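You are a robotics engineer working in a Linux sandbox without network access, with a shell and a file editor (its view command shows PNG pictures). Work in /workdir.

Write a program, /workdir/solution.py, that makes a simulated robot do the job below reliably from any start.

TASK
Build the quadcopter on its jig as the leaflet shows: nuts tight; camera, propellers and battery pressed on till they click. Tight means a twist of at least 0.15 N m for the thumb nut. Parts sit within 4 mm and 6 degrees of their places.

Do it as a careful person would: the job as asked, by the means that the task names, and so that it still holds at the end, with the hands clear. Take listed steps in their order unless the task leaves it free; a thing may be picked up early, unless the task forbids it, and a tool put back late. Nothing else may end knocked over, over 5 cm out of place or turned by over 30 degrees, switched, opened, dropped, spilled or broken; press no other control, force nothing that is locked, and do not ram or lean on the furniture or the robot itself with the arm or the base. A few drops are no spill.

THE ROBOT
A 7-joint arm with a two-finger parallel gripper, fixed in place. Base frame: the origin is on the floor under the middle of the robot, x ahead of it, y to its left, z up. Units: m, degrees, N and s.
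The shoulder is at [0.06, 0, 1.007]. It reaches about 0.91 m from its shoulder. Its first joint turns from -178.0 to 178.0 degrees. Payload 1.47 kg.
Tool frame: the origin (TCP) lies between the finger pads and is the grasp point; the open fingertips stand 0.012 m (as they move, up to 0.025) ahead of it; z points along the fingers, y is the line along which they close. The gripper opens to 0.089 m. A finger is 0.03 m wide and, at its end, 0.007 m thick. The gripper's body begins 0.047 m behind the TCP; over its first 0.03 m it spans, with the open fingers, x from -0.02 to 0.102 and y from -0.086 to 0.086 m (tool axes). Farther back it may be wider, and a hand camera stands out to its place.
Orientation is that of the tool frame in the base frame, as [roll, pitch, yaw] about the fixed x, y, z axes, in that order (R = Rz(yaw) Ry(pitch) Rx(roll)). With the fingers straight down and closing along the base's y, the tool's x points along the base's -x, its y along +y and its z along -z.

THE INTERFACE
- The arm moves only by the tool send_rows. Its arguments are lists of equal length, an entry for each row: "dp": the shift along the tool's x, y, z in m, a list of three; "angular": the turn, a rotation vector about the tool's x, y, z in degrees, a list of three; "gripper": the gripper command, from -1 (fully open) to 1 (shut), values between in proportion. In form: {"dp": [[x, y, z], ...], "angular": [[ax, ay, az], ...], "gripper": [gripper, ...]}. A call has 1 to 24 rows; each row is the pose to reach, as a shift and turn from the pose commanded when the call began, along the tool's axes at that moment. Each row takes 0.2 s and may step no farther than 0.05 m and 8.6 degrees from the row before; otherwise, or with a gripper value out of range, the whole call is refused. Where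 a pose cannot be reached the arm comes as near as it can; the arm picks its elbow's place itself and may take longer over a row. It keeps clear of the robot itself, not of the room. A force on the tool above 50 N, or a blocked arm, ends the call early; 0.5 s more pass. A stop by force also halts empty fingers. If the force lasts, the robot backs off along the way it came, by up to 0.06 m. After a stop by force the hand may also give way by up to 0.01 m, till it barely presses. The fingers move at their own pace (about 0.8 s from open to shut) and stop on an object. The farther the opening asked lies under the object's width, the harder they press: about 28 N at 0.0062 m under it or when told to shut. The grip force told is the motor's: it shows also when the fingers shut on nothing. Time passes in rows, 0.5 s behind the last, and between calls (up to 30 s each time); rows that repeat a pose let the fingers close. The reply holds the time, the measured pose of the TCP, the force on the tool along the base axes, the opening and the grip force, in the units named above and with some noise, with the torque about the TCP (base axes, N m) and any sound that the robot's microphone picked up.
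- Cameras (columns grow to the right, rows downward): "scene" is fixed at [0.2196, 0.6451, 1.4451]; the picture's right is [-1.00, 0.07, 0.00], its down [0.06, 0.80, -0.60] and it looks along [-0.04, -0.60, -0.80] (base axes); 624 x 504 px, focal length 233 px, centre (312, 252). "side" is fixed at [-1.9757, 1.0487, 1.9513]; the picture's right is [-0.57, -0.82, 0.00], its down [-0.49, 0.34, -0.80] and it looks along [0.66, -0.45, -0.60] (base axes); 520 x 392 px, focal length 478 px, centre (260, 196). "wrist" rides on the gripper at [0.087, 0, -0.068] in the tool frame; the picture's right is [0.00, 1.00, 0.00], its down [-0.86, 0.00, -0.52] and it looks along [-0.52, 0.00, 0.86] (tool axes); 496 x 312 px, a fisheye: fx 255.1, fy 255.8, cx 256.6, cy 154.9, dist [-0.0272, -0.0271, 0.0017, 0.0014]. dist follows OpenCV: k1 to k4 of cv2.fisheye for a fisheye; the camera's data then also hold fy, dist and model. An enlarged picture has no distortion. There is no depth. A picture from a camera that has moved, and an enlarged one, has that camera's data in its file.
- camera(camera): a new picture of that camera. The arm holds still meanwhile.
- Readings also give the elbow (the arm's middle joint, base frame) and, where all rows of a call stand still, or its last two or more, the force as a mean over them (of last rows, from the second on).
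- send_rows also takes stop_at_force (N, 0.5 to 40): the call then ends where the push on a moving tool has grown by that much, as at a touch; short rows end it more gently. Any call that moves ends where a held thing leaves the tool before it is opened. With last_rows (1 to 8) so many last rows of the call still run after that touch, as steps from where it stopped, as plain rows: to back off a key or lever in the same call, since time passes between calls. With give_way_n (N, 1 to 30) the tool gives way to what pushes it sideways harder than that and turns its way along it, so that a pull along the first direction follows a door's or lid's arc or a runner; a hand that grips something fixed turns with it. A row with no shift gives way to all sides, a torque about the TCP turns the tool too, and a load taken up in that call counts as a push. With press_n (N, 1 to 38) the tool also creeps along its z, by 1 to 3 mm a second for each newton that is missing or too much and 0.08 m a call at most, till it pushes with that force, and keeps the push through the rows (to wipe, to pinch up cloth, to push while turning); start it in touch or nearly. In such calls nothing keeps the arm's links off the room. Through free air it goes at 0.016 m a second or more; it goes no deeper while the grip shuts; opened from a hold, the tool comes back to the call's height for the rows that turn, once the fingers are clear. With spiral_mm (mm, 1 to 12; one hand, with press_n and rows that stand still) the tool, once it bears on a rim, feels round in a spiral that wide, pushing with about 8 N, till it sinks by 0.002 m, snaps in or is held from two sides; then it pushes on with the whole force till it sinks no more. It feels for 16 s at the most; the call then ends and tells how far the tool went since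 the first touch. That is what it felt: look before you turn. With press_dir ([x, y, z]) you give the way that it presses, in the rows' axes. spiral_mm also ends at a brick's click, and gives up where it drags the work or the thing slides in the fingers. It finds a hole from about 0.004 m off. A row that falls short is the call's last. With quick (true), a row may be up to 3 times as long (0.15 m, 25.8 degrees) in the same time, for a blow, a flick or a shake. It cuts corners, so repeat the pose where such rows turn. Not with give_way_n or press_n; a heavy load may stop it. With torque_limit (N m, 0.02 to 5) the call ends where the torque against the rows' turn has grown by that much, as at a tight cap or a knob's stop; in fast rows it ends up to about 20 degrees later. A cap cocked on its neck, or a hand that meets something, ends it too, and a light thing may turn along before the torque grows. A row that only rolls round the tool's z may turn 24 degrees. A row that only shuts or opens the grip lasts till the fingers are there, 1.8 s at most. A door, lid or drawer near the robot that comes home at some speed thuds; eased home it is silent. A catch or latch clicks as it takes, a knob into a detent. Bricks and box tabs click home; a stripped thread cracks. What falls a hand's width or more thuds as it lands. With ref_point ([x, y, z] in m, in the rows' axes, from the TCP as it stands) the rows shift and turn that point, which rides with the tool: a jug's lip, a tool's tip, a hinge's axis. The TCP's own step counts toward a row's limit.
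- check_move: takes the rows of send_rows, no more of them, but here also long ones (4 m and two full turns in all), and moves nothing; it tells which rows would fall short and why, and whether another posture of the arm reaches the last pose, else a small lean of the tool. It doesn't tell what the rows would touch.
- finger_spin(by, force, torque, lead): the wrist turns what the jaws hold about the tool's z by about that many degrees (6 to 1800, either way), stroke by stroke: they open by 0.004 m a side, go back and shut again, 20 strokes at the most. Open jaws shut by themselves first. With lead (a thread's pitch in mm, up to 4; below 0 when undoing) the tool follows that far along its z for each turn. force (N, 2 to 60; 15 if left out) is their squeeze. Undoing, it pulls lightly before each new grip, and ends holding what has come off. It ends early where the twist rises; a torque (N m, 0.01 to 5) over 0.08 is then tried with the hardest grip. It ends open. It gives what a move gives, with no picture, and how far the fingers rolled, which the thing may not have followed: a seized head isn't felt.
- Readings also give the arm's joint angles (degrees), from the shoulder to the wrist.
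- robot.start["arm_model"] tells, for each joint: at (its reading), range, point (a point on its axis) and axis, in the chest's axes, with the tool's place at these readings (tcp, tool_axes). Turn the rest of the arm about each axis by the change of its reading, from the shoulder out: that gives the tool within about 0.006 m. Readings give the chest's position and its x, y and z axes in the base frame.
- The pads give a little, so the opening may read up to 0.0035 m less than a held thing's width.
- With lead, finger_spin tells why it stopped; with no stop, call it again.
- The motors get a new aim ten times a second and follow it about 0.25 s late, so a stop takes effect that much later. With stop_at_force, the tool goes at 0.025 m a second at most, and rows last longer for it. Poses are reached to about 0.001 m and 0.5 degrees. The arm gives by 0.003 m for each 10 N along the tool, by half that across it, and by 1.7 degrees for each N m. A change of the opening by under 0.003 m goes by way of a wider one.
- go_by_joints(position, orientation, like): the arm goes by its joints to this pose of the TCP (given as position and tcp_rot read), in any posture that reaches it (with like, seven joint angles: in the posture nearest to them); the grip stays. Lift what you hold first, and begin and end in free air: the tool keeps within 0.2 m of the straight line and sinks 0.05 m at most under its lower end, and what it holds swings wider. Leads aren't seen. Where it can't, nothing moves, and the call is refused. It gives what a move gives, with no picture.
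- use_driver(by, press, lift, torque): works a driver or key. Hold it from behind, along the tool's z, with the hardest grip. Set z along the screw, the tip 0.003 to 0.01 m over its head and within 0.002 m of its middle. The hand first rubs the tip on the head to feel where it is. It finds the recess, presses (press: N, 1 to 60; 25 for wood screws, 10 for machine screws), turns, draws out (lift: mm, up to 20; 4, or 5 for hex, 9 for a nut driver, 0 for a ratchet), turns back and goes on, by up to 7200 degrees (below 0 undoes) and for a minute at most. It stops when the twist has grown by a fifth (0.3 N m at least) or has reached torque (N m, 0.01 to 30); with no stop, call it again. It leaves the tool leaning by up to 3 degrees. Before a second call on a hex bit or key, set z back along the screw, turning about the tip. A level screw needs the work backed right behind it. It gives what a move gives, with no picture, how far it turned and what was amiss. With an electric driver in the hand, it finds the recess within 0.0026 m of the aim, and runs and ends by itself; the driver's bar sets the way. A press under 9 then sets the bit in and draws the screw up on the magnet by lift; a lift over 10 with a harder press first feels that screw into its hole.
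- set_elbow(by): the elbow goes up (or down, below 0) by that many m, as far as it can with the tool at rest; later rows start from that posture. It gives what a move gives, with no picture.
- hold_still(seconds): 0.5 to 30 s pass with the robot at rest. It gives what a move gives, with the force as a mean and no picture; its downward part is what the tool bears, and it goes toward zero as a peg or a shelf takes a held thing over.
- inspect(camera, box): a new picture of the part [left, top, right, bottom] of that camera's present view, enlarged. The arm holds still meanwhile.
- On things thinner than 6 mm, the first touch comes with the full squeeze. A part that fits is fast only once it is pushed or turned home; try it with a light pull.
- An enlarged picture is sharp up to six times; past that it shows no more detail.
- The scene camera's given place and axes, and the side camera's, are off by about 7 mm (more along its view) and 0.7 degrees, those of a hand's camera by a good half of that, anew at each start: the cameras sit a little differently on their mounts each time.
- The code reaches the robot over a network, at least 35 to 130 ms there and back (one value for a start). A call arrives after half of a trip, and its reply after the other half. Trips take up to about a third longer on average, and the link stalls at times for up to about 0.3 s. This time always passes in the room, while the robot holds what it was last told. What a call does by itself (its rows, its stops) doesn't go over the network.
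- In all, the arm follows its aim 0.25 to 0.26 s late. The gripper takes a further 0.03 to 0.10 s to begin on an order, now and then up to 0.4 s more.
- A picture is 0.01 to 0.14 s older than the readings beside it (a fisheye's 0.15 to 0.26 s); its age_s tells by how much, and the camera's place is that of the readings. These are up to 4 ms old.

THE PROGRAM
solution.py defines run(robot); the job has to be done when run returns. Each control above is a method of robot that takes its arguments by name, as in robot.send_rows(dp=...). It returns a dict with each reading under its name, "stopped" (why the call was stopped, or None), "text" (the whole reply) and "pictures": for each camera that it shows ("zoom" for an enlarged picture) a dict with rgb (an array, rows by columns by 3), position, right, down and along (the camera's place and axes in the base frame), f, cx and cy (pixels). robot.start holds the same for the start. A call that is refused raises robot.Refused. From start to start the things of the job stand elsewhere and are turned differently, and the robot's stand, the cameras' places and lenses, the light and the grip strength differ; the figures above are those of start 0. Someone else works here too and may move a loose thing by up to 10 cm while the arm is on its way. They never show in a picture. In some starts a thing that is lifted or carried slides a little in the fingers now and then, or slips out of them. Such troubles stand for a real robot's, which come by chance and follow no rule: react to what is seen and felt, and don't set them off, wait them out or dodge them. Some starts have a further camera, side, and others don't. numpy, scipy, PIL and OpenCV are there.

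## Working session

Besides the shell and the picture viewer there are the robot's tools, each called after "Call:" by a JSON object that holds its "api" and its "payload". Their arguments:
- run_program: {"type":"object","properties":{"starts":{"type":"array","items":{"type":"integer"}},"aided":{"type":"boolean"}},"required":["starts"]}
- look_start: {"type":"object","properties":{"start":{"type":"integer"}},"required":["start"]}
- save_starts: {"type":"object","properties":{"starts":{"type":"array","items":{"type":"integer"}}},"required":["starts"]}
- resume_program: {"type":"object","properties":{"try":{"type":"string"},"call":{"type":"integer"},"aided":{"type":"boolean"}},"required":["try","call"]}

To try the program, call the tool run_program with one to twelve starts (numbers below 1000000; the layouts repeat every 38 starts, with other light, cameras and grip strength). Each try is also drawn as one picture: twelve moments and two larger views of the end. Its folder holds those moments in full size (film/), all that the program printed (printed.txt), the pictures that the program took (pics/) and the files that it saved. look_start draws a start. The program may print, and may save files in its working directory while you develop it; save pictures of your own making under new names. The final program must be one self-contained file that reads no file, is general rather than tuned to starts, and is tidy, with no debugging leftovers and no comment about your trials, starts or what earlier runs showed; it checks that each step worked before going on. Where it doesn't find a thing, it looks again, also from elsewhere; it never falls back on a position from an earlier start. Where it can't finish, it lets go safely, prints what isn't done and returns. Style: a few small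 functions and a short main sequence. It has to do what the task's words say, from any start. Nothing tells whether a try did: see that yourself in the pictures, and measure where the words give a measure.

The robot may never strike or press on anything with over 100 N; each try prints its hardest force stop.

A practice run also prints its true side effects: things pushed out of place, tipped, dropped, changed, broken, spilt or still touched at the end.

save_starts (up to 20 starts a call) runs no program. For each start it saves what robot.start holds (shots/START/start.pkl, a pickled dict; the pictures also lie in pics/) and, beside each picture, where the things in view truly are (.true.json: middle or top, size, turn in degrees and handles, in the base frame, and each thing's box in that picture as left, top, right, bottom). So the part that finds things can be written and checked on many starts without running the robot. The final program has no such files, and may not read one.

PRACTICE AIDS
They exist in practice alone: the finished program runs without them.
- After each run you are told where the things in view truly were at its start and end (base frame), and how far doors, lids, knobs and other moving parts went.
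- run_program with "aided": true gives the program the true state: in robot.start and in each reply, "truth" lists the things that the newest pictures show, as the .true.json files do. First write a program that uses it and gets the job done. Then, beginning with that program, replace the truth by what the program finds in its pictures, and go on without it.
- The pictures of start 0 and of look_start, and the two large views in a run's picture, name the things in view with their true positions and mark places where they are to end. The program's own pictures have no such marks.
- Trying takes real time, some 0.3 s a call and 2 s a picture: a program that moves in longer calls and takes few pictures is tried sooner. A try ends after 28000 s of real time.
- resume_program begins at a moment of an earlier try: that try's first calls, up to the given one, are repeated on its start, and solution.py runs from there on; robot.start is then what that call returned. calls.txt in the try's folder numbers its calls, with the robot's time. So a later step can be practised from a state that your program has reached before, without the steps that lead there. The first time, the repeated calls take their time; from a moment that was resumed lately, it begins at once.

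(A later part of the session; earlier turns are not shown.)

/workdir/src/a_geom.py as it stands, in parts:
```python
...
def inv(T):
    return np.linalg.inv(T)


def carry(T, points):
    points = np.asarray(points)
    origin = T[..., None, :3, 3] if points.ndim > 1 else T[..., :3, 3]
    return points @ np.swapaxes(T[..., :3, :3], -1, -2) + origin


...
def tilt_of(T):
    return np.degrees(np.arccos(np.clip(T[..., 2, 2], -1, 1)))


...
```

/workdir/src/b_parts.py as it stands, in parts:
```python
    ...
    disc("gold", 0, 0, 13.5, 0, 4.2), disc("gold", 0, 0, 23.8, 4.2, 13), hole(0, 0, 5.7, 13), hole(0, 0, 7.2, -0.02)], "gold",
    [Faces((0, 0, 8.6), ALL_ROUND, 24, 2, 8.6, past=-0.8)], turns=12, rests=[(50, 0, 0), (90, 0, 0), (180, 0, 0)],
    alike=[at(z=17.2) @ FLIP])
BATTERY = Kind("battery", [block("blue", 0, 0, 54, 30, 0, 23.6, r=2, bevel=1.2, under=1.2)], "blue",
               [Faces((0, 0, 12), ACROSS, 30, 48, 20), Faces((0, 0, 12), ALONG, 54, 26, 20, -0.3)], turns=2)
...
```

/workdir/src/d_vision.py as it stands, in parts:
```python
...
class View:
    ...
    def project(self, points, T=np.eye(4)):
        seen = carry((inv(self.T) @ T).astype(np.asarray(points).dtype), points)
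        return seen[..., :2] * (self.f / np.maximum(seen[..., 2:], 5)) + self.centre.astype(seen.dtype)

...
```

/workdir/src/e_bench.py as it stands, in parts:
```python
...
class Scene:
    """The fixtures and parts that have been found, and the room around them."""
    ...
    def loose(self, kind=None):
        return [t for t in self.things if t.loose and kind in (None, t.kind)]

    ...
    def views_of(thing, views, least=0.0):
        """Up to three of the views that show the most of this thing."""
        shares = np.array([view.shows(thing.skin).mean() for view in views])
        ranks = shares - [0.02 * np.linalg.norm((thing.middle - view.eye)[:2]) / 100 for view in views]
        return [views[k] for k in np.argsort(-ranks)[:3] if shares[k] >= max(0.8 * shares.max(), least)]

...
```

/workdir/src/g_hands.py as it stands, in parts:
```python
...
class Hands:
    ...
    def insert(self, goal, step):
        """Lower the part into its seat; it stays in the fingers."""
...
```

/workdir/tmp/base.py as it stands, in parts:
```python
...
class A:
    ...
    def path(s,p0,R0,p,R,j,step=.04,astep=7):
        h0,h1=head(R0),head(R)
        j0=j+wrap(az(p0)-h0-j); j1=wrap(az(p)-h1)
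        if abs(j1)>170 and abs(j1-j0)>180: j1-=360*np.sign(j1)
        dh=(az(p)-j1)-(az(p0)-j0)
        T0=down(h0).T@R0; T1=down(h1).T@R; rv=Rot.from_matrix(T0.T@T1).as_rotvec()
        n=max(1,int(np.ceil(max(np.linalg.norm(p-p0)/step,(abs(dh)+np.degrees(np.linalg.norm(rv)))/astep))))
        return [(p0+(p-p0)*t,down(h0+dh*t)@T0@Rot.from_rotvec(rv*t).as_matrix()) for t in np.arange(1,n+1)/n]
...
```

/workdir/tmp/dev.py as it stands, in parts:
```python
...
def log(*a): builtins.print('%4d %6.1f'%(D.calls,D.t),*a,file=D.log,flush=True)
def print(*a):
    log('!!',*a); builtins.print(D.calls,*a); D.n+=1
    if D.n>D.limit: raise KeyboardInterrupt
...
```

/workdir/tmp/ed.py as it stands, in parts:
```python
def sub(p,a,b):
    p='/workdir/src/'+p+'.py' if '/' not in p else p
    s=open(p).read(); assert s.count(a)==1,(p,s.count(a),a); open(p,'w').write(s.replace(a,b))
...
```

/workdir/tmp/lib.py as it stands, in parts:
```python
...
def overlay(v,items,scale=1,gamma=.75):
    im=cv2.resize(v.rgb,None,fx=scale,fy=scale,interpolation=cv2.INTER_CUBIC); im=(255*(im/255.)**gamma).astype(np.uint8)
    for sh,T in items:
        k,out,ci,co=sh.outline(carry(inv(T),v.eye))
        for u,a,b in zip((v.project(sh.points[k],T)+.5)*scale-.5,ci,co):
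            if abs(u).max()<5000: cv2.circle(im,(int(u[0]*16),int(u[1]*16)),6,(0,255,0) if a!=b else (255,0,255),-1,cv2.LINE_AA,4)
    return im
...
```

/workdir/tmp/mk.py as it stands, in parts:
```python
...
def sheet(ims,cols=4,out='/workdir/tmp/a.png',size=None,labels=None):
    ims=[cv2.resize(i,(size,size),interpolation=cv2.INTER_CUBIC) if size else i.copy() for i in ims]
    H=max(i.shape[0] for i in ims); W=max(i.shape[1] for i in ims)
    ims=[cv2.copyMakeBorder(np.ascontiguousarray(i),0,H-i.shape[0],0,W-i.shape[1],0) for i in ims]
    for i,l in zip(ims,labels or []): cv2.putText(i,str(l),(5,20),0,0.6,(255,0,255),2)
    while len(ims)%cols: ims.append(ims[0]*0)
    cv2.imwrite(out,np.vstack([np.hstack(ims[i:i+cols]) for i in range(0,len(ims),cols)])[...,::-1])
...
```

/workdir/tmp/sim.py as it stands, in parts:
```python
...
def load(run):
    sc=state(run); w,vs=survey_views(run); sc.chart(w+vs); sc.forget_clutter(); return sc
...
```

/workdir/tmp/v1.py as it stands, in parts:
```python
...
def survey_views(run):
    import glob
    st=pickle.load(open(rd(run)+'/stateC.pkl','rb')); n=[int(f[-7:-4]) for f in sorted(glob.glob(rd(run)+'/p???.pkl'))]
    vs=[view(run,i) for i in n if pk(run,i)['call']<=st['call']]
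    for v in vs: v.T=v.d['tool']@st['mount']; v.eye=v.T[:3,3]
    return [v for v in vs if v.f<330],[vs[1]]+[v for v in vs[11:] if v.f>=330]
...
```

```bash
cd /workdir; cat src/d_vision.py; cat tmp/dev.py build.py; cat tmp/sim.py; cat tmp/lg tmp/ed.py tmp/mk.py
```

```text
# ---------------------------------------------------------------- seeing

HUES = {"red": (-23, 9, 0.35), "orange": (1, 8, 0.45), "gold": (15, 5, 0.4), "brass": (20, 11, 0.35),
        "yellow": (23, 7, 0.4), "green": (110, 24, 0.22), "teal": (148, 9, 0.4), "blue": (182, 11, 0.4),
        "purple": (235, 22, 0.2)}
UNSURE = 90
RANDOM = np.random.default_rng(0)


def ramp(x, zero, one):
    return np.clip((x - zero) / (one - zero), 0, 1)


def chroma(rgb):
    """Brightness, and the colour's place along blue to red and along purple to green."""
    r, g, b = np.moveaxis(rgb, -1, 0)
    value = (r + g + b) / 3
    return value, (r - b) / (value + 50), (g - (r + b) / 2) * 1.155 / (value + 50)


def colour_planes(rgb):
    """How well each pixel fits each of the colours, from 0 to 255."""
    value, warm, green = chroma(rgb)
    strength, hue = np.hypot(warm, green), np.degrees(np.arctan2(green, warm))
    shade = 1 + 0.7 * ramp(value, 110, 30)
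    plain = ramp(np.abs(green - 0.02), 0.14, 0.09)

    def band(low, high):
        return plain * ramp(warm / shade, low - 0.02, low + 0.02) * ramp(warm / shade, high + 0.02, high - 0.02)

    planes = {"any": value / 255,
              "table": band(-0.28, -0.112) * ramp(value, 20, 35),
              "tan": band(0.11, 0.27) * ramp(value, 25, 45),
              "black": np.maximum(band(-0.112, 0.13) * ramp(value, 125, 60), ramp(value, 25, 15) * ramp(strength, 0.4, 0.25)),
              "grey": band(-0.112, 0.06) * ramp(value, 30, 60),
              "white": band(-0.07, 0.125) * ramp(value, 60, 110),
              "steel": band(-0.12, 0.13),
              "navy": ramp(value, 100, 50) * ramp(warm, 0.05, -0.1)}
    for name, (middle, width, least) in HUES.items():
        planes[name] = ramp(np.abs(wrap(hue - middle)), width + 5, width - 2) * ramp(strength, least - 0.1, least + 0.1)
    return (np.array([planes[name] for name in COLOURS]) * 255).astype(np.uint8)


def white_balance(picture):
    """The gains that give the bench top its usual blue-grey in this camera."""
    rgb = picture["rgb"].reshape(-1, 3).astype(np.float32)
    value, warm, green = chroma(rgb)
    top = rgb[(warm > -0.32) & (warm < -0.105) & (np.abs(green - 0.02) < 0.08) & (value > 70) & (value < 160)]
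    if len(top) < 200:
        return np.ones(3, np.float32)
    gains = np.array([0.86, 1.02, 1.12], np.float32) / np.median(top / top.mean(1, keepdims=True), axis=0)
    return gains / gains.mean()


class View:
    """A picture without distortion, and where it was taken from."""

    def __init__(self, picture, T, gains):
        self.T, self.gains, self.f, self.centre = T, gains, picture["f"], np.array([picture["cx"], picture["cy"]]) - 0.5
        rgb = cv2.GaussianBlur(picture["rgb"].astype(np.float32), (0, 0), 0.7) * gains
        self.planes = colour_planes(rgb)
        self.rgb = np.clip(rgb + 0.5, 0, 255).astype(np.uint8)
        self.size = np.array(self.rgb.shape[1::-1])
        self.hidden = np.pad(np.zeros(self.size[::-1] - 4, bool), 2, constant_values=True)
        self.eye, self.in_front, self.claims = self.T[:3, 3], [], {}

    def project(self, points, T=np.eye(4)):
        seen = carry((inv(self.T) @ T).astype(np.asarray(points).dtype), points)
        return seen[..., :2] * (self.f / np.maximum(seen[..., 2:], 5)) + self.centre.astype(seen.dtype)

    def rays(self, pixels):
        return unit(np.column_stack([(pixels - self.centre) / self.f, np.ones(len(pixels))])) @ self.T[:3, :3].T

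    def cells(self, pixels):
        x, y = np.moveaxis((pixels + 0.5).astype(np.int32), -1, 0)
        return np.clip(y, 0, self.size[1] - 1), np.clip(x, 0, self.size[0] - 1)

    def shows(self, points):
        return ~self.hidden[self.cells(self.project(points))]

    def mask(self, solids, T, grow=2):
        mask = np.zeros(self.size[::-1], np.uint8)
        for solid in solids:
            hull = cv2.convexHull(np.clip(self.project(solid.corners, T), -9999, 9999).round().astype(np.int32))
            cv2.fillConvexPoly(mask, hull, 1)
        return cv2.dilate(mask, np.ones((2 * grow + 1,) * 2, np.uint8)) > 0

    def claim(self, thing):
        """The pixels that this thing accounts for."""
        key = thing.kind.name, thing.T.tobytes()
        if key not in self.claims:
            self.claims[key] = False
            if self.shows(thing.skin).any():
                for colour in {s.colour for s in thing.shape.solids} - {"any", "tan", thing.kind.ground}:
                    solids = [s for s in thing.shape.solids if s.colour == colour]
                    self.claims[key] |= self.mask(solids, thing.T, 3) & (self.planes[COLOURS.index(colour)] > 25)
        return self.claims[key]

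    def unexplained(self, things):
        """The colour planes, with what is hidden or belongs to these things marked as unsure."""
        taken = self.hidden.copy()
        for thing in things:
            taken |= self.claim(thing)
        planes = self.planes.copy()
        np.copyto(planes[1:], UNSURE, where=taken)
        return planes


def likeness(shape, poses, view, planes, count=96):
    """For each pose, how well the shape's colour borders agree with the picture, from 0 to 1."""
    eyes = np.einsum("nji,nj->ni", poses[:, :3, :3], view.eye - poses[:, :3, 3])
    ways = shape.pairs_from(eyes)
    y, x = view.cells(view.project(shape.pairs[ways, :, :count].reshape(len(poses), -1, 3), poses))
    cell = (y * view.size[0] + x).reshape(len(poses), 2, count)
    fit = planes.ravel()[cell + shape.pair_colours[ways, None, :count] * planes[0].size] / np.float32(255)
    value = planes.ravel()[cell].astype(np.float32)
    contrast = np.minimum(np.abs(value[:, 0] - value[:, 1]) * 4 / (value[:, 0] + 30), 1)
    return np.mean(fit[:, 0] * (0.25 + 0.75 * np.maximum(1 - fit[:, 1], 0.8 * contrast)), 1)


def jiggled(poses, middle, eye, size, free):
    """Poses shaken about the shape's middle, most of all along the line of sight."""
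    count, centres = len(poses), carry(poses, middle)
    size = size * RANDOM.uniform(0.2, 1.3, (count, 1))
    shift = RANDOM.normal(size=(count, 3)) * size * [1, 1, 0]
    shift += unit(centres - eye) * RANDOM.normal(size=(count, 1)) * size * free[0]
    turn = RANDOM.normal(size=(count, 3)) * size * free[1:]
    return pose(centres + shift, turn) @ shifted(poses, -centres)


def climb(score, T, middle, eye, size, free, rounds=9):
    """The best pose near T by a shrinking random search, and its score."""
    poses = T[None]
    for k in range(rounds):
        trial = jiggled(poses[RANDOM.integers(len(poses), size=160)], middle, eye, size * 0.8 ** k, free)
        poses = np.concatenate([poses, trial])
        scores = score(poses)
        order = np.argsort(-scores)[:8]
        poses = poses[order]
    return poses[0], scores[order[0]]


def find_edges(shape, T, view, reach, others):
    """Where the picture's edges lie beside the shape's: points, image normals, offsets in pixels and weights."""
    k, out, inside, outside = shape.outline(carry(inv(T), view.eye))
    points = carry(T, shape.points[k])
    seen = view.shows(points)
    for solids, frame in others:
        to = carry(inv(frame), points) - carry(inv(frame), view.eye)
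        seen &= first_hit(solids, carry(inv(frame), view.eye), unit(to))[0] > np.linalg.norm(to, axis=1) - 1.5
    k, out, inside, outside, points = k[seen], out[seen], inside[seen], outside[seen], points[seen]
    if not len(k):
        return points, np.zeros((0, 2)), np.zeros(0), np.zeros(0)
    pixels = view.project(points)
    normals = unit(view.project(shape.points[k] + 0.1 * shape.along[k], T) - pixels)[:, ::-1] * [1, -1]
    normals *= np.sign(np.sum(normals * (view.project(shape.points[k] + 0.1 * out, T) - pixels), 1))[:, None]
    steps = np.arange(-reach - 4, reach + 5)
    line = (pixels[:, None] + steps[:, None] * normals[:, None]).astype(np.float32)
    rgb = cv2.remap(view.rgb.astype(np.float32), line, None, cv2.INTER_LINEAR, borderMode=cv2.BORDER_REPLICATE)
    slope = np.linalg.norm(rgb[:, 4:-2] - rgb[:, 2:-4], axis=2)
    before, here, after = slope[:, :-2], slope[:, 1:-1], slope[:, 2:]
    fit = view.planes[(inside[:, None], *view.cells(line))] / 255
    inner, outer = (fit[:, :-8] + fit[:, 1:-7] + fit[:, 2:-6]) / 3, (fit[:, 8:] + fit[:, 7:-1]) / 2
    strength = here / (rgb[:, 4:-4].mean(2) + 30) * (here >= before) * (here > after)
    merit = np.sqrt(ramp(strength, 0.03, 0.5)) * (0.1 + 0.9 * inner) * (1 - 0.5 * outer * (inside != outside)[:, None])
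    best = np.arange(len(k)), np.argmax(merit * np.exp(-(steps[4:-4] / (reach + 1)) ** 2), 1)
    a, b, c = before[best], here[best], after[best]
    offsets = steps[4:-4][best[1]] + np.clip(0.5 * (a - c) / np.minimum(a - 2 * b + c, -1e-6), -1, 1)
    return points, normals, offsets, merit[best] * np.where(inside == outside, 0.5, 1)


def refine(shape, T, views, spread, others=(), prior=None, pivot=None, reaches=(10, 7, 5, 3, 2, 2), mount=1e-4):
    """Fit the pose to the edges in the views, and tell what share of the edges was found.

    It may stray from the prior by about spread (shifts and turns, in the pivot's axes). With a mount of some
    millimetres, the camera's place on the hand is fitted too and the views are moved with it."""
    prior = T if prior is None else prior
    pivot = at(*carry(T, shape.middle)) if pivot is None else pivot
    nudges = pose(np.eye(6)[:, :3] * 1e-3, np.eye(6)[:, 3:] * 1e-3)
    firmness = np.diag(1 / np.array([*spread, *[mount] * 3, *[mount / 5] * 3]) ** 2)
    for reach in reaches:
        rows = []
        for view in views:
            points, normals, offset, merit = find_edges(shape, T, view, reach, [*others, *view.in_front])
            moves = np.concatenate([pivot @ nudges @ inv(pivot), view.T @ inv(nudges) @ inv(view.T)])
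            slopes = np.sum((view.project(points, moves) - view.project(points)) * normals, 2).T * 1e3
            error = 0.4 + 0.08 * view.f / np.linalg.norm(pivot[:3, 3] - view.eye)
            rows.append((slopes, offset, merit, merit * 60 / max(len(merit), 100) / error ** 2))
        J, offset, merit, weight = (np.concatenate(column) for column in zip(*rows))
        drift = inv(pivot) @ T @ inv(prior) @ pivot
        drift, step = np.concatenate([drift[:3, 3], turn_of(drift), np.zeros(6)]), np.zeros(12)
        for _ in range(6):
            trust = weight / (1 + ((offset - J @ step) / (0.35 * reach)) ** 2) ** 2
            step = np.linalg.solve(J.T @ (J * trust[:, None]) + firmness + np.eye(12) * 0.02,
                                   J.T @ (trust * offset) - firmness @ drift)
        T = pivot @ pose(step[:3], step[3:6]) @ inv(pivot) @ T
        for view in views if mount > 0.1 else ():
            view.T[:] = view.T @ pose(step[6:9], step[9:])
    found = (np.abs(offset - J @ step) < 1.8) * np.minimum(merit * 5, 1)
    return T, found.sum() / max(len(found), 20)


def guesses(kind, view, pixels, ground, count):
    """Random resting poses that put a point of the kind's key colour on one of the pixels."""
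    solids = [s for s in kind.shape.solids if s.colour == kind.key]
    ends = np.vstack([s.corners[RANDOM.integers(len(s.corners), size=(40, 2))] for s in solids])
    ends = ends[RANDOM.integers(len(ends), size=count)]
    marks = ends[:, 0] + (ends[:, 1] - ends[:, 0]) * RANDOM.random((count, 1))
    rests = np.array([shifted(R, -UP * carry(R, kind.shape.corners)[:, 2].min()) for R in kind.rests])
    loose = RANDOM.random((count, 1)) ** 2 * kind.loose
    poses = (pose(turn=RANDOM.normal(size=(count, 3)) * loose * [18, 18, 0])
             @ pose(turn=np.outer(RANDOM.uniform(0, 360, count), UP)) @ rests[RANDOM.integers(len(rests), size=count)])
    marks = carry(poses, marks[:, None])[:, 0]
    rays, spots = view.rays(pixels[RANDOM.integers(len(pixels), size=count)]), view.eye[None]
    for _ in range(2):
        height = ground(spots) + np.maximum(marks[:, 2], 0) + 12 * loose[:, 0]
        spots = view.eye + rays * ((height - view.eye[2]) / np.minimum(rays[:, 2], -0.1))[:, None]
    return shifted(poses, spots - marks)


def distinct(kind, poses, scores, count):
    """The best poses that differ from each other, with their scores."""
    order = np.argsort(-scores)[:12 * count]
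    poses, scores = poses[order], scores[order]
    marks = carry(poses[:, None] @ kind.twins[::max(len(kind.twins) // 6, 1)], np.array([kind.shape.low, kind.shape.high]))
    chosen, free = [], np.ones(len(poses), bool)
    while free.any() and len(chosen) < count:
        chosen.append(np.argmax(free))
        free &= np.linalg.norm(marks - marks[chosen[-1], 0], axis=3).max(2).min(1) > 0.3 * kind.shape.radius
    return poses[chosen], scores[chosen]


def best_guesses(kind, view, planes, pixels, ground, count):
    """A few different poses that fit these pixels best, with their scores."""
    def score(poses, samples):
        return np.concatenate([likeness(kind.shape, poses[k:k + 2000], view, planes, samples)
                               for k in range(0, len(poses), 2000)]) - kind.unrest(poses)

    poses = guesses(kind, view, pixels, ground, count)
    poses = poses[np.argsort(-score(poses, 16))[:count // 8]]
    poses, scores = distinct(kind, poses, score(poses, 48), 48)
    free = (1, 2, 2, 2) if kind.loose else (4, 0, 0, 0.6)
    for size in (4, 3, 2.5, 2, 1.5):
        trials = np.concatenate([poses, jiggled(np.tile(poses, (24, 1, 1)), kind.shape.middle, view.eye, size, free)])
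        scores = score(trials, 48).reshape(25, -1)
        poses = trials[np.argmax(scores, 0) * len(poses) + np.arange(len(poses))]
    return list(zip(*distinct(kind, poses, score(poses, 96), 4)[::-1]))


def key_pixels(kind, planes, most=1e9):
    """The pixels in patches of the kind's key colour; large patches are thinned out to this many."""
    mask = cv2.morphologyEx((planes[COLOURS.index(kind.key)] > 140).astype(np.uint8), cv2.MORPH_OPEN, np.ones((2, 2)))
    _, labels, stats, _ = cv2.connectedComponentsWithStats(mask)
    return np.argwhere(mask * RANDOM.random(mask.shape) > np.maximum(1 - most / stats[labels, 4], 0))[:, ::-1]
# ---- development logging
import sys,pickle,time,base64,zlib,traceback,resource,builtins
np.set_printoptions(precision=2,suppress=True,linewidth=200)
KINDS={k.name:k for k in [JIG,*CARDS,*SEARCH_ORDER]}
class D: stept=0; patience=400; calls=0; t=0; pics=0; log=None; job=None; truth=None; sheet=[]; n=0; limit=5; t0=time.time(); views=[]
def log(*a): builtins.print('%4d %6.1f'%(D.calls,D.t),*a,file=D.log,flush=True)
def print(*a):
    log('!!',*a); builtins.print(D.calls,*a); D.n+=1
    if D.n>D.limit: raise KeyboardInterrupt
class Spy:
    def __init__(s,r): s.r=r; s.start=r.start; s.Refused=r.Refused
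    def __getattr__(s,name):
        def f(**k):
            try: r=getattr(s.r,name)(**k)
            except Exception as e: log('REFUSED',name,e); raise
            D.calls+=1; D.t=r.get('time_s',D.t); o={a:b for a,b in k.items() if a not in('dp','angular','gripper','press_dir')}
            if D.stept and D.t-D.stept>D.patience: log('TOO LONG'); raise KeyboardInterrupt
            if r.get('truth'): D.truth=r['truth']
            if name in('inspect','camera'): D.pics+=1; return r
            extra=[l for l in r['text'].splitlines() if not re.match(r'(time_s|position|tcp_rot|ft_force|moment|opening|grip_force|joint angles|elbow|chest|joints allow|mean force)',l)]
            log('  .',name[:9],len(k.get('dp',())),o if name!='go_by_joints' else '','z%.1f'%(r['position'][2]*1000),'F',r['ft_force'],'M',r['moment'],'o%.1f'%(r['opening']*1000),'g%.0f'%r['grip_force'],(r['stopped'] or '')[:70],' | '.join(e for e in extra if not e.startswith('stopped in'))[:300])
            return r
        return f
def ps(T): return '%s %s'%(T[:3,3].round(2),turn_of(T).round(1))
def over(v,items,label):
    im=(255*(v.rgb/255.)**.7).astype(np.uint8)
    for sh,T in items:
        k,out,ci,co=sh.outline(carry(inv(T),v.eye))
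        for u in v.project(sh.points[k],T)[::2]:
            if abs(u).max()<5000: cv2.circle(im,(int(u[0]*16),int(u[1]*16)),10,(0,255,0),-1,cv2.LINE_AA,4)
    cv2.putText(im,'%d %s'%(v.index,label),(4,16),0,.55,(255,0,255),2); cv2.imwrite('v%03d.jpg'%v.index,im[...,::-1],[1,88])
def wrapm(cls,name,after=None,before=None):
    f=getattr(cls,name)
    def g(s,*a,**k):
        b=before(s,*a,**k) if before else None; r=f(s,*a,**k)
        if after: after(s,r,b,*a,**k)
        return r
    setattr(cls,name,g)
def things_of(sc): return [(t.kind.name,t.T.copy(),t.loose,t.parked) for t in sc.things]
def _pic(s,r,b,*a): D.last=r
wrapm(Arm,'picture',_pic)
def _snap(s,v,b,*a,**k):
    v.index=D.pics; D.view=v; p=dict(D.last); p['rgb']=cv2.imencode('.png',p['rgb'])[1]
    h=D.job.hands
    pickle.dump(dict(picture=p,gains=v.gains,T=v.T,mount=s.arm.mount,tool=s.arm.T,opening=s.arm.opening,things=things_of(s.scene) if s.scene else [],held=(h.thing.kind.name,h.held) if h.thing else None,call=D.calls),open('p%03d.pkl'%v.index,'wb'))
wrapm(Eyes,'snap',_snap)
def tru(t):
    tr=D.truth['things'] if isinstance(D.truth,dict) else D.truth
    if not tr: return ''
    x=min(tr,key=lambda x:np.linalg.norm(np.array(x['centre'])*1000-t.middle)); d=np.array(x['centre'])*1000-t.middle
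    return 'TRUE d%s t%s'%(d.round(1),x.get('tilt')) if np.linalg.norm(d)<20 else ''
def desc(t): return '%s fit%.2f at%s t%.0f %s'%(t.kind.name,getattr(t,'fit',0),carry(inv(D.job.scene.jig.T),t.middle).round(),tilt_of(t.T),tru(t))
def _upd(s,r,b,views,*a,**k):
    for v in views: over(v,[(t.shape,t.T) for t in s.things if t.kind not in CARDS and v.shows(t.skin).any()],'update')
    now=set(s.things)
    for t in now-set(b): log('   + found',desc(t))
    for t in set(b)-now: log('   - lost',desc(t))
wrapm(Scene,'update',_upd,lambda s,*a,**k:list(s.things))
wrapm(Eyes,'find',lambda s,r,b,*a:log('find',desc(r[0]),[v.index for v in r[1]]))
wrapm(Eyes,'calibrate',lambda s,r,b,*a:(log('calibrated',ps(inv(HAND_CAMERA)@s.arm.mount),ps(s.scene.jig.T)),[over(v,[(JIG.shape,s.scene.jig.T)],'cal') for v in r]))
wrapm(Scene,'confirm',lambda s,r,b,t,vs,v:(log('confirm',r,v.index,ps(inv(b)@t.T)),over(v,[(t.shape,t.T)],'confirm')),lambda s,t,*a:t.T.copy())
def gs(g):
    h,l=heading_and_lean(g.G); pl=(pose(turn=(0,0,-h))@pose(l))[:3,3]
    return 'w%.0f m%.2f drop%.1f pitch%.0f roll%.0f tip%s'%(g.faces.width,g.merit,g.drop,pl[1],pl[0],carry(g.G,(0,0,tip_reach(g.faces.width))).round(1))
wrapm(Hands,'pick',None,lambda s,t,g,*a:log('pick',t.kind.name,gs(g),'to',carry(inv(s.scene.jig.T),g.goal[:3,3]).round()))
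def heldinfo(s,b):
    P=s.grip.frame[:3,3]; o=''
    for T,f in s.fits: H=inv(s.arm.T)@T; o+=' | %.2f d%s r%s'%(f,(carry(H,P)-carry(b,P)).round(1),turn_of(H@inv(b)).round(1))
    return o+' '+tru(Thing(s.thing.kind,s.part))
wrapm(Hands,'measure_held',lambda s,r,b,*a:(log('held',D.view.index,'%.2f'%r,heldinfo(s,b)),over(D.view,[(s.thing.shape,s.arm.T@s.held)],'held')),lambda s,*a:s.held.copy())
wrapm(Hands,'insert',lambda s,r,b,goal,*a:log('inserted',ps(inv(goal)@s.arm.T@s.held)))
wrapm(Hands,'feel_to',lambda s,r,b,*a:log('   left %.1f'%r))
def save(job,name):
    sc=job.scene
    pickle.dump(dict(call=D.calls,things=things_of(sc),built=[sc.things.index(t) for t in job.built],gains=job.eyes.gains,mount=job.arm.mount,frame=sc.backdrop.frame,
      heights=sc.backdrop.heights.astype(np.int16),clear=sc.clear.heights.astype(np.int16),grip=job.arm.grip),open(name,'wb'))
def _do(s,step): D.stept=D.t; log('==== STEP',len(s.built),step.kind.name,'real %.0f cpu %.0f mem %.0f'%(time.time()-D.t0,time.process_time(),resource.getrusage(0).ru_maxrss/1e3)); save(s,'state%02d.pkl'%len(s.built))
def _done(s,r,b,step):
    t=s.built[-1]; log('BUILT',t.kind.name,min((ps(inv(s.seat(step)@W)@t.T) for W in sorted(t.kind.twins,key=lambda W:np.abs(s.seat(step)@W-t.T).sum())[:1])),tru(t))
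wrapm(Job,'do',_done,_do)
wrapm(Eyes,'survey',lambda s,r,b:(log('==== CLEAR',[desc(t) for t in s.scene.in_the_way()],'missing',[k.name for k in SEARCH_ORDER if s.scene.missing(k)]),save(D.job,'stateC.pkl')))
wrapm(Scene,'seated',lambda s,r,b,t,v:(log('check',r,'%.2f %.2f'%s.check[1:],ps(inv(b)@s.check[0]),D.view.index,tru(t)),[over(w,[(t.shape,s.check[0])],'seat') for w in v]),lambda s,t,v:t.T.copy())
print_dev=log
def _init(s,r,b,*a): D.job=s
wrapm(Job,'__init__',_init)
def restore(robot):
    st=pickle.loads(zlib.decompress(base64.b64decode(STATE))); job=Job(robot); sc=Scene.__new__(Scene); sc.things=[]
    for n,T,l,p in st['things']: t=Thing(KINDS[n],T,l); t.parked=p; sc.things.append(t)
    sc.jig=sc.things[0]; sc.table=sc.jig.T[2,3]-8; sc.backdrop=Relief(st['frame'],st['heights'].astype(np.float32)); sc.clear=Relief(st['frame'],st['clear'].astype(np.float32)); sc.bare=Relief(st['frame'],0*sc.clear.heights); sc.reserve()
    job.eyes.scene,job.eyes.gains,job.arm.mount=sc,st['gains'],st['mount']; job.built=[sc.things[k] for k in st['built']]; job.arm.grip=st['grip']; D.calls=st['call']; return job
def resumed(job):
    for step in STEPS[len(job.built):]: job.do(step)
_run=run
def run(robot):
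    D.log=open('out.txt','w'); robot=Spy(robot); D.truth=robot.start.get('truth')
    try: resumed(restore(robot)) if STATE else _run(robot)
    except (Exception,KeyboardInterrupt): log(traceback.format_exc()); builtins.print(traceback.format_exc()[-120:])
    log('END real %.0f cpu %.0f'%(time.time()-D.t0,time.process_time()))
"""build.py [final | dev [STATE.pkl] [extra.py]]"""
import sys,glob,base64,zlib
src=''.join(open(f).read() for f in sorted(glob.glob('/workdir/src/*.py')))
if sys.argv[1:2]!=['final']:
    state=[a for a in sys.argv[1:] if a.endswith('.pkl')]
    src+='\nSTATE=%r\n'%(base64.b64encode(zlib.compress(open(state[0],'rb').read())) if state else None)+open('/workdir/tmp/dev.py').read()
    for a in sys.argv[1:]:
        if a.endswith('.py'): src+='\n'+open(a).read()
if sys.argv[1:2]!=['final']: src="import os\nos.environ['OPENBLAS_NUM_THREADS']=os.environ['OMP_NUM_THREADS']='1'\n"+src+'\ncv2.setNumThreads(1)\n'
compile(src,'solution.py','exec'); open('/workdir/solution.py','w').write(src); print(len(src.splitlines()),'lines')
from v1 import *
def load(run):
    sc=state(run); w,vs=survey_views(run); sc.chart(w+vs); sc.forget_clutter(); return sc
def upright(th,g):
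    T=at(*g.goal[:3,3],bearing(g.goal[:3,0])); T[2,3]+=carry(g.goal,th.shape.corners)[:,2].min()-T[2,3]; th.T=T; th.parked=True
def park(sc,th,depth=0):
    up=sc.lying_on(th)
    if up and depth<3: return park(sc,up,depth+1)
    t=time.time(); g=parking_grip(th,sc)
    if not g or g.merit<0.2 or V: print('   park',th.kind.name,carry(inv(sc.jig.T),th.middle).round(),'t%.0f'%tilt_of(th.T),gs(g),'lean %.0f'%tilt_of(g.goal) if g else '','%.1fs'%(time.time()-t))
    if g: upright(th,g); return True
    for o in sc.neighbours(th):
        if depth<3 and parking_grip(th,sc,o): return park(sc,o,depth+1)
    print('   STUCK',th.kind.name); return False
V=0
if __name__=='__main__':
  for run in sys.argv[1:]:
    sc=load(run); print(run); parks=0
    for step in STEPS:
        for _ in range(8):
            w=[t for t in sc.in_the_way() if t.kind is not step.kind and not t.tries]
            if not w: break
            parks+=1
            if not park(sc,w[0]): w[0].tries=1
        for _ in range(5):
            th=min(sc.loose(step.kind),key=sc.burden,default=None)
            if not th: print('   none',step.kind.name); break
            goals=sc.jig.T@ON_JIG@step.seat@step.kind.twins
            g=best_grip(th,goals,np.zeros(len(goals)),sc.room(th),step)
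            if g and not sc.lying_on(th) and (g.merit>0.2 or th.parked):
                if g.merit<.5 or V: print('  ',th.kind.name,gs(g))
                break
            parks+=1
            if not park(sc,th): break
        else: print('   NEVER',step.kind.name)
        if th: th.T=goals[0]; th.loose=False
    print('  parks',parks)
#!/bin/bash
grep -v '^ *[0-9]* *[0-9.]*   \. ' /workdir/runs/$1/out.txt | cut -c1-${2:-170}
def sub(p,a,b):
    p='/workdir/src/'+p+'.py' if '/' not in p else p
    s=open(p).read(); assert s.count(a)==1,(p,s.count(a),a); open(p,'w').write(s.replace(a,b))
def func(p,name,new):
    """replace a def (top-level or method) by new text"""
    import ast
    p='/workdir/src/'+p+'.py'; s=open(p).read(); L=s.split('\n')
    n=[n for n in ast.walk(ast.parse(s)) if isinstance(n,(ast.FunctionDef,ast.ClassDef)) and n.name==name]; assert len(n)==1,(name,len(n)); n=n[0]
    a=min([n.lineno]+[d.lineno for d in n.decorator_list])-1
    L[a:n.end_lineno]=new.strip('\n').split('\n') if new.strip() else []
    open(p,'w').write('\n'.join(L))
import pickle,sys,cv2,numpy as np
def sheet(ims,cols=4,out='/workdir/tmp/a.png',size=None,labels=None):
    ims=[cv2.resize(i,(size,size),interpolation=cv2.INTER_CUBIC) if size else i.copy() for i in ims]
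    H=max(i.shape[0] for i in ims); W=max(i.shape[1] for i in ims)
    ims=[cv2.copyMakeBorder(np.ascontiguousarray(i),0,H-i.shape[0],0,W-i.shape[1],0) for i in ims]
    for i,l in zip(ims,labels or []): cv2.putText(i,str(l),(5,20),0,0.6,(255,0,255),2)
    while len(ims)%cols: ims.append(ims[0]*0)
    cv2.imwrite(out,np.vstack([np.hstack(ims[i:i+cols]) for i in range(0,len(ims),cols)])[...,::-1])
if __name__=='__main__':
    L=pickle.load(open(sys.argv[1],'rb')); idx=eval(sys.argv[2])
    sheet([L[i]['rgb'] for i in idx],labels=[f"{i} {L[i].get('tag','')}" for i in idx],cols=int(sys.argv[3]) if len(sys.argv)>3 else 4,size=int(sys.argv[4]) if len(sys.argv)>4 else None)
```

```bash
cd /workdir; python - <<'E'
import sys; sys.path.insert(0,'tmp')
from ed import *
sub('b_parts','8.6, past=-0.8)]','8.6, past=-2)]')
E
python -c "
import pickle
s=pickle.load(open('runs/015_start2/state12.pkl','rb')); print(s['call'])"; python build.py runs/015_start2/state12.pkl; cat tmp/v1.py | head -40
```

```text
442
1860 lines
from lib import *
def topview(sc,vs):
    P,size=grid_points(sc.backdrop.frame@at(60,150,8),(760,1150),1); best=np.full(len(P),9.); im=np.zeros((len(P),3),np.uint8)
    for v in vs:
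        d=np.linalg.norm((P-v.eye)[:,:2],axis=1)/330+9*~v.shows(P)+(v.f<300)*3; k=d<best; best[k]=d[k]; im[k]=v.rgb[v.cells(v.project(P[k]))]
    im=(255*(im.reshape(*size,3)/255.)**.7).astype(np.uint8); h=sc.relief().under(P).reshape(size)-sc.table
    e=(cv2.morphologyEx(np.minimum(h,120).astype('f'),cv2.MORPH_GRADIENT,np.ones((2,2)))>2.5); im[e]=(255,0,255); im[h>100]//=2
    return im
def survey_views(run):
    import glob
    st=pickle.load(open(rd(run)+'/stateC.pkl','rb')); n=[int(f[-7:-4]) for f in sorted(glob.glob(rd(run)+'/p???.pkl'))]
    vs=[view(run,i) for i in n if pk(run,i)['call']<=st['call']]
    for v in vs: v.T=v.d['tool']@st['mount']; v.eye=v.T[:3,3]
    return [v for v in vs if v.f<330],[vs[1]]+[v for v in vs[11:] if v.f>=330]
if __name__=='__main__':
    ims=[]
    for run in sys.argv[1:]:
        sc=state(run); w,vs=survey_views(run); print([t.kind.name for t in sc.things[:3]],len(vs)); ims+=[topview(sc,w+vs)]
    sheet(ims,2)
```

Call:
{"api": "resume_program", "payload": {"try": "015_start2", "call": 442, "aided": true}}

```text
start 2: the program ran to its end; ended at 756 s after 0 calls; force stops 0; side effects: none; picture: runs/016_start2/film.png
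truly, at the start (base frame, m): bottom plate middle [0.625, 0.362, 0.768], turned 50.0 degrees; red motor arm middle [0.237, 0.667, 0.76], turned -146.0 degrees; yellow motor arm middle [0.299, 0.576, 0.761], turned 140.0 degrees; yellow motor arm middle [0.329, 0.213, 0.755], turned -27.0 degrees; red motor arm middle [0.168, 0.506, 0.766], turned 173.0 degrees; spacer sleeve middle [0.231, 0.289, 0.752], turned 40.0 degrees; spacer sleeve middle [0.627, 0.124, 0.758], turned 12.0 degrees; clamp plate middle [0.673, 0.246, 0.761], turned 139.0 degrees; speed controller board middle [0.532, 0.171, 0.756], turned -45.0 degrees; flight controller board middle [0.578, 0.115, 0.756], turned -45.0 degrees; top plate middle [0.736, 0.136, 0.759], turned -45.0 degrees; red propeller middle [0.447, 0.491, 0.746], turned -166.0 degrees; yellow propeller middle [0.336, 0.356, 0.746], turned 19.0 degrees; yellow propeller middle [0.157, 0.482, 0.751], turned 40.0 degrees; red propeller middle [0.344, 0.703, 0.744], turned -52.0 degrees; thumb nut middle [0.465, 0.275, 0.754], turned 57.0 degrees
truly, at the end (base frame, m): bottom plate middle [0.455, 0.321, 0.782], turned -45.0 degrees; red motor arm middle [0.525, 0.324, 0.776], turned -6.0 degrees; yellow motor arm middle [0.46, 0.391, 0.776], turned 94.0 degrees; yellow motor arm middle [0.467, 0.266, 0.776], turned -85.0 degrees; red motor arm middle [0.401, 0.332, 0.776], turned 176.0 degrees; clamp plate middle [0.471, 0.316, 0.779], turned -64.0 degrees; speed controller board middle [0.53, 0.173, 0.756], turned -48.0 degrees; flight controller board middle [0.575, 0.118, 0.756], turned -47.0 degrees; top plate middle [0.463, 0.329, 0.795], turned -44.0 degrees; red propeller middle [0.297, 0.468, 0.75], turned -63.0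 degrees; yellow propeller middle [0.309, 0.271, 0.744], turned 152.0 degrees; yellow propeller middle [0.156, 0.486, 0.75], turned 38.0 degrees; red propeller middle [0.344, 0.703, 0.744], turned -52.0 degrees; thumb nut middle [0.418, 0.176, 0.746], turned 37.0 degrees; thumb nut middle [0.642, -0.05, 0.746], turned -132.0 degrees; nose camera middle [0.588, 0.267, 0.756], turned -99.0 degrees
 robot.start["pictures"]["wrist"]
                                   ~~~~~~~~~~~~~~~~~~~~~~~^^^^^^^^^
KeyError: 'wrist'
```

```bash
cd /workdir; grep -h "finger_sp" runs/015_start*/out.txt | cut -c1-420; cat tmp/lib.py tmp/t11.py tmp/t12.py; ls runs/014_start0 | head -50
```

```text
 449  853.4   . finger_sp 0 {'by': 1080, 'force': 20, 'torque': 0.22, 'lead': 0.8} z831.5 F [-0.1, 0.2, -0.7] M [0.01, 0.0, -0.06] o36.2 g0  fingers rolled: 1080.0 | strokes: 7
 450  910.9   . finger_sp 0 {'by': 1080, 'force': 20, 'torque': 0.22, 'lead': 0.8} z835.0 F [-0.4, 0.5, 0.7] M [0.0, 0.02, -0.01] o0.1 g23 the grip shut on nothing fingers rolled: 721.0 | strokes: 5 | stopped: the grip shut on nothing
 451  913.0   . finger_sp 0 {'by': 1080, 'force': 20, 'torque': 0.22, 'lead': 0.8} z835.0 F [-0.1, 0.3, -0.3] M [-0.03, -0.02, -0.02] o0.1 g23 the jaws are shut, and hold nothing fingers rolled: 0.0 | strokes: 0 | stopped: the jaws are shut, and hold nothing
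 517 1082.9   . finger_sp 0 {'by': 1080, 'force': 20, 'torque': 0.22, 'lead': 0.8} z825.5 F [-0.4, 0.4, 0.4] M [-0.03, 0.03, 0.0] o36.7 g0  fingers rolled: 1020.0 | strokes: 7
 518 1142.1   . finger_sp 0 {'by': 1080, 'force': 20, 'torque': 0.22, 'lead': 0.8} z825.6 F [0.0, -0.6, 0.2] M [-0.03, 0.0, 0.0] o35.9 g0  fingers rolled: 900.0 | strokes: 6
 519 1210.8   . finger_sp 0 {'by': 1080, 'force': 20, 'torque': 0.22, 'lead': 0.8} z826.8 F [-0.3, -0.3, -0.1] M [0.01, 0.01, -0.02] o35.9 g0  fingers rolled: 1080.0 | strokes: 7
 482  900.2   . finger_sp 0 {'by': 1080, 'force': 20, 'torque': 0.22, 'lead': 0.8} z829.3 F [0.5, 0.0, -0.4] M [-0.03, 0.03, -0.03] o35.9 g0  fingers rolled: 1050.0 | strokes: 7
 483  959.4   . finger_sp 0 {'by': 1080, 'force': 20, 'torque': 0.22, 'lead': 0.8} z828.3 F [0.3, -0.3, -0.8] M [-0.01, 0.02, -0.01] o37.0 g0  fingers rolled: 900.0 | strokes: 6
 484 1025.6   . finger_sp 0 {'by': 1080, 'force': 20, 'torque': 0.22, 'lead': 0.8} z828.4 F [0.6, 0.3, -0.6] M [0.04, 0.05, -0.02] o36.3 g0 the twist at the wrist rose to the torque asked for fingers rolled: 562.0 | strokes: 7 | stopped: the twist at the wrist rose to the torque asked for
 510 1122.6   . finger_sp 0 {'by': 1080, 'force': 20, 'torque': 0.22, 'lead': 0.8} z836.2 F [-0.1, -0.3, 0.6] M [-0.01, -0.01, -0.01] o35.6 g0  fingers rolled: 1060.0 | strokes: 7
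 511 1182.1   . finger_sp 0 {'by': 1080, 'force': 20, 'torque': 0.22, 'lead': 0.8} z838.4 F [-0.2, -0.7, 0.5] M [-0.01, -0.01, 0.0] o35.6 g0  fingers rolled: 900.0 | strokes: 6
 512 1184.5   . finger_sp 0 {'by': 1080, 'force': 20, 'torque': 0.22, 'lead': 0.8} z840.1 F [-1.4, -0.6, 1.7] M [0.01, 0.0, -0.05] o0.0 g20 the jaws are shut, and hold nothing fingers rolled: 0.0 | strokes: 0 | stopped: the jaws are shut, and hold nothing
import pickle,sys,time,os
sys.path.insert(0,'/workdir/tmp')
from mk import sheet
for _f in ('a_geom','b_parts','c_arm','d_vision','e_bench','f_grips','g_hands','h_job'):
    if os.path.exists(f'/workdir/src/{_f}.py'): exec(compile(open(f'/workdir/src/{_f}.py').read(),_f,'exec'))
np.set_printoptions(precision=2,suppress=True,linewidth=150)
STARTS=(0,1,2,4,5,6,7,8,9,10,11)
def pics(s): return pickle.load(open(f'/workdir/runs/008_start{s}/log.pkl','rb'))
def start(s): return pickle.load(open(f'/workdir/shots/{s}/start.pkl','rb'))
def overlay(v,items,scale=1,gamma=.75):
    im=cv2.resize(v.rgb,None,fx=scale,fy=scale,interpolation=cv2.INTER_CUBIC); im=(255*(im/255.)**gamma).astype(np.uint8)
    for sh,T in items:
        k,out,ci,co=sh.outline(carry(inv(T),v.eye))
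        for u,a,b in zip((v.project(sh.points[k],T)+.5)*scale-.5,ci,co):
            if abs(u).max()<5000: cv2.circle(im,(int(u[0]*16),int(u[1]*16)),6,(0,255,0) if a!=b else (255,0,255),-1,cv2.LINE_AA,4)
    return im
PAL=np.array([(0,0,0),(90,120,150),(190,170,110),(30,30,30),(150,150,150),(255,255,255),(0,0,0),(0,0,80),(255,0,0),(255,120,0),(200,150,0),(0,0,0),(255,255,0),(0,200,0),(0,200,200),(0,60,255),(160,0,255)],np.uint8)
def classes(v):
    p=v.planes.astype(int).copy(); p[0]=60; p[6]=0; p[7]=0; p[11]=0; im=PAL[p.argmax(0)]; im[p.argmax(0)==0]=(255,150,255); return im
KINDS={k.name:k for k in [JIG,*CARDS,*SEARCH_ORDER]}
def rd(run): return run if '/' in run else '/workdir/runs/'+run
def pk(run,i): return pickle.load(open(f'{rd(run)}/p{i:03d}.pkl','rb'))
def view(run,i,holding=False):
    d=pk(run,i); p=dict(d['picture']); p['rgb']=cv2.imdecode(p['rgb'],1); v=View(p,d['T'].copy(),d['gains']); v.d=d; v.index=i
    v.in_front=[(finger_solids(d['opening']),d['tool'])]
    if not d['held']: v.hidden|=v.mask(*v.in_front[0])
    return v
def state(run,name='C',things=None):
    st=pickle.load(open(f'{rd(run)}/state{name}.pkl','rb')); sc=Scene.__new__(Scene); sc.things=[]
    for n,T,l,p in things or st['things']: t=Thing(KINDS[n],T,l); t.parked=p; sc.things.append(t)
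    sc.jig=sc.things[0]; sc.table=sc.jig.T[2,3]-8; sc.backdrop=Relief(st['frame'],st['heights'].astype(np.float32)); sc.clear=Relief(st['frame'],st['clear'].astype(np.float32)); sc.bare=Relief(st['frame'],0*sc.clear.heights); sc.st=st; sc.reserve()
    return sc
def ps(T): return '%s %s'%(T[:3,3].round(2),turn_of(T).round(1))
def gs(g):
    if not g: return 'None'
    h,l=heading_and_lean(g.G); pl=(pose(turn=(0,0,-h))@pose(l))[:3,3]
    return 'w%.0f m%.2f drop%.1f pitch%.0f roll%.0f tip%s'%(g.faces.width,g.merit,g.drop,pl[1],pl[0],carry(g.G,(0,0,tip_reach(g.faces.width))).round(1))
from lib import *
import re,glob
ims=[]
for run in ('015_start0','015_start2','015_start3'):
    L=open(rd(run)+'/out.txt').read()
    for m in re.finditer(r'find (thumb nut|camera) fit.*\[(\d+), (\d+)\]',L):
        kind=KINDS[m[1]]; vs=[view(run,int(m[2])),view(run,int(m[3]))]; sc=state(run,'C',vs[1].d['things'])
        t=min(sc.loose(kind),key=lambda t:np.linalg.norm(vs[0].project(t.middle)-248)); sc.things.remove(t)
        ground=sc.bare.with_things([t for t in sc.things if not t.loose]); t0=time.time()
        th,fit=sc.search(kind,vs,ground); planes={v:v.unexplained(sc.things) for v in vs}; o=[]
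        for A in kind.alike[1:]:
            u=Thing(kind,th.T@A); o.append('%.2f/t%.0f'%(sc.settle(u,vs,planes,ground,3),tilt_of(u.T)))
        print(run[-1],m[2],kind.name,'%.2f t%.0f'%(fit,tilt_of(th.T)),o,'%.1fs'%(time.time()-t0))
        u=vs[1].project(th.middle); ims.append(cv2.getRectSubPix(overlay(vs[1],[(th.shape,th.T)],2),(300,300),(float(2*u[0]),float(2*u[1]))))
sheet(ims,6)
from sim import *
ims=[]
for run,kind,xy in (('014_start6',SLEEVE,None),('014_start7',PROPELLERS['yellow'],(112,-41))):
    sc=load(run); w,vs=survey_views(run)
    t=max(sc.loose(kind),key=lambda t:tilt_of(t.T)); print(carry(inv(sc.jig.T),t.middle),tilt_of(t.T),(inv(sc.jig.T)@t.T)[:3,:3])
    for v in Scene.views_of(t,vs)[:2]:
        u=v.project(t.middle); ims.append(cv2.getRectSubPix(overlay(v,[(t.shape,t.T)],3),(600,600),(float(3*u[0]),float(3*u[1]))))
sheet(ims,4,size=480)
calls.txt
film
film.png
out.txt
p002.pkl
p003.pkl
p004.pkl
p005.pkl
p006.pkl
p007.pkl
p008.pkl
p009.pkl
p010.pkl
p011.pkl
p012.pkl
p013.pkl
p014.pkl
p015.pkl
p016.pkl
p017.pkl
p018.pkl
p019.pkl
p020.pkl
p021.pkl
p022.pkl
p023.pkl
p024.pkl
p025.pkl
p026.pkl
p027.pkl
pics
printed.txt
solution.py
stateC.pkl
v003.jpg
v004.jpg
v005.jpg
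v006.jpg
v007.jpg
v008.jpg
v009.jpg
v010.jpg
v011.jpg
v012.jpg
v015.jpg
v016.jpg
v017.jpg
v018.jpg
v019.jpg
v020.jpg
```

```bash
cd /workdir/tmp; cat > t13.py <<'E'
from sim import *
ims=[]
for s in range(10):
    run='014_start%d'%s
    sc=load(run); w,vs=survey_views(run)
    for t in sc.loose(BATTERY):
        print(s,carry(inv(sc.jig.T),t.middle).round(),'%.0f'%tilt_of(t.T))
        v=Scene.views_of(t,vs)[0]
        u=v.project(t.middle); ims.append(cv2.getRectSubPix(overlay(v,[],3),(400,400),(float(3*u[0]),float(3*u[1]))))
L=pickle.load(open('../runs/006_start5/log.pkl','rb'))
ims+=[L[i]['rgb'] for i in (4,6,8,10,12)]
sheet(ims,5,size=300)
E
python t13.py
```

```text
0 [ 38. 386.   8.] 12
1 [195. 357.   8.] 8
2 [ -3. 399.  14.] 10
3 [196. 353.   7.] 5
4 [179. 400.  16.] 30
5 [134. 121.   6.] 17
6 [200. 307.   4.] 4
7 [113.  49.  10.] 11
8 [182. 383.   7.] 21
9 [116. 334.  12.] 3
```

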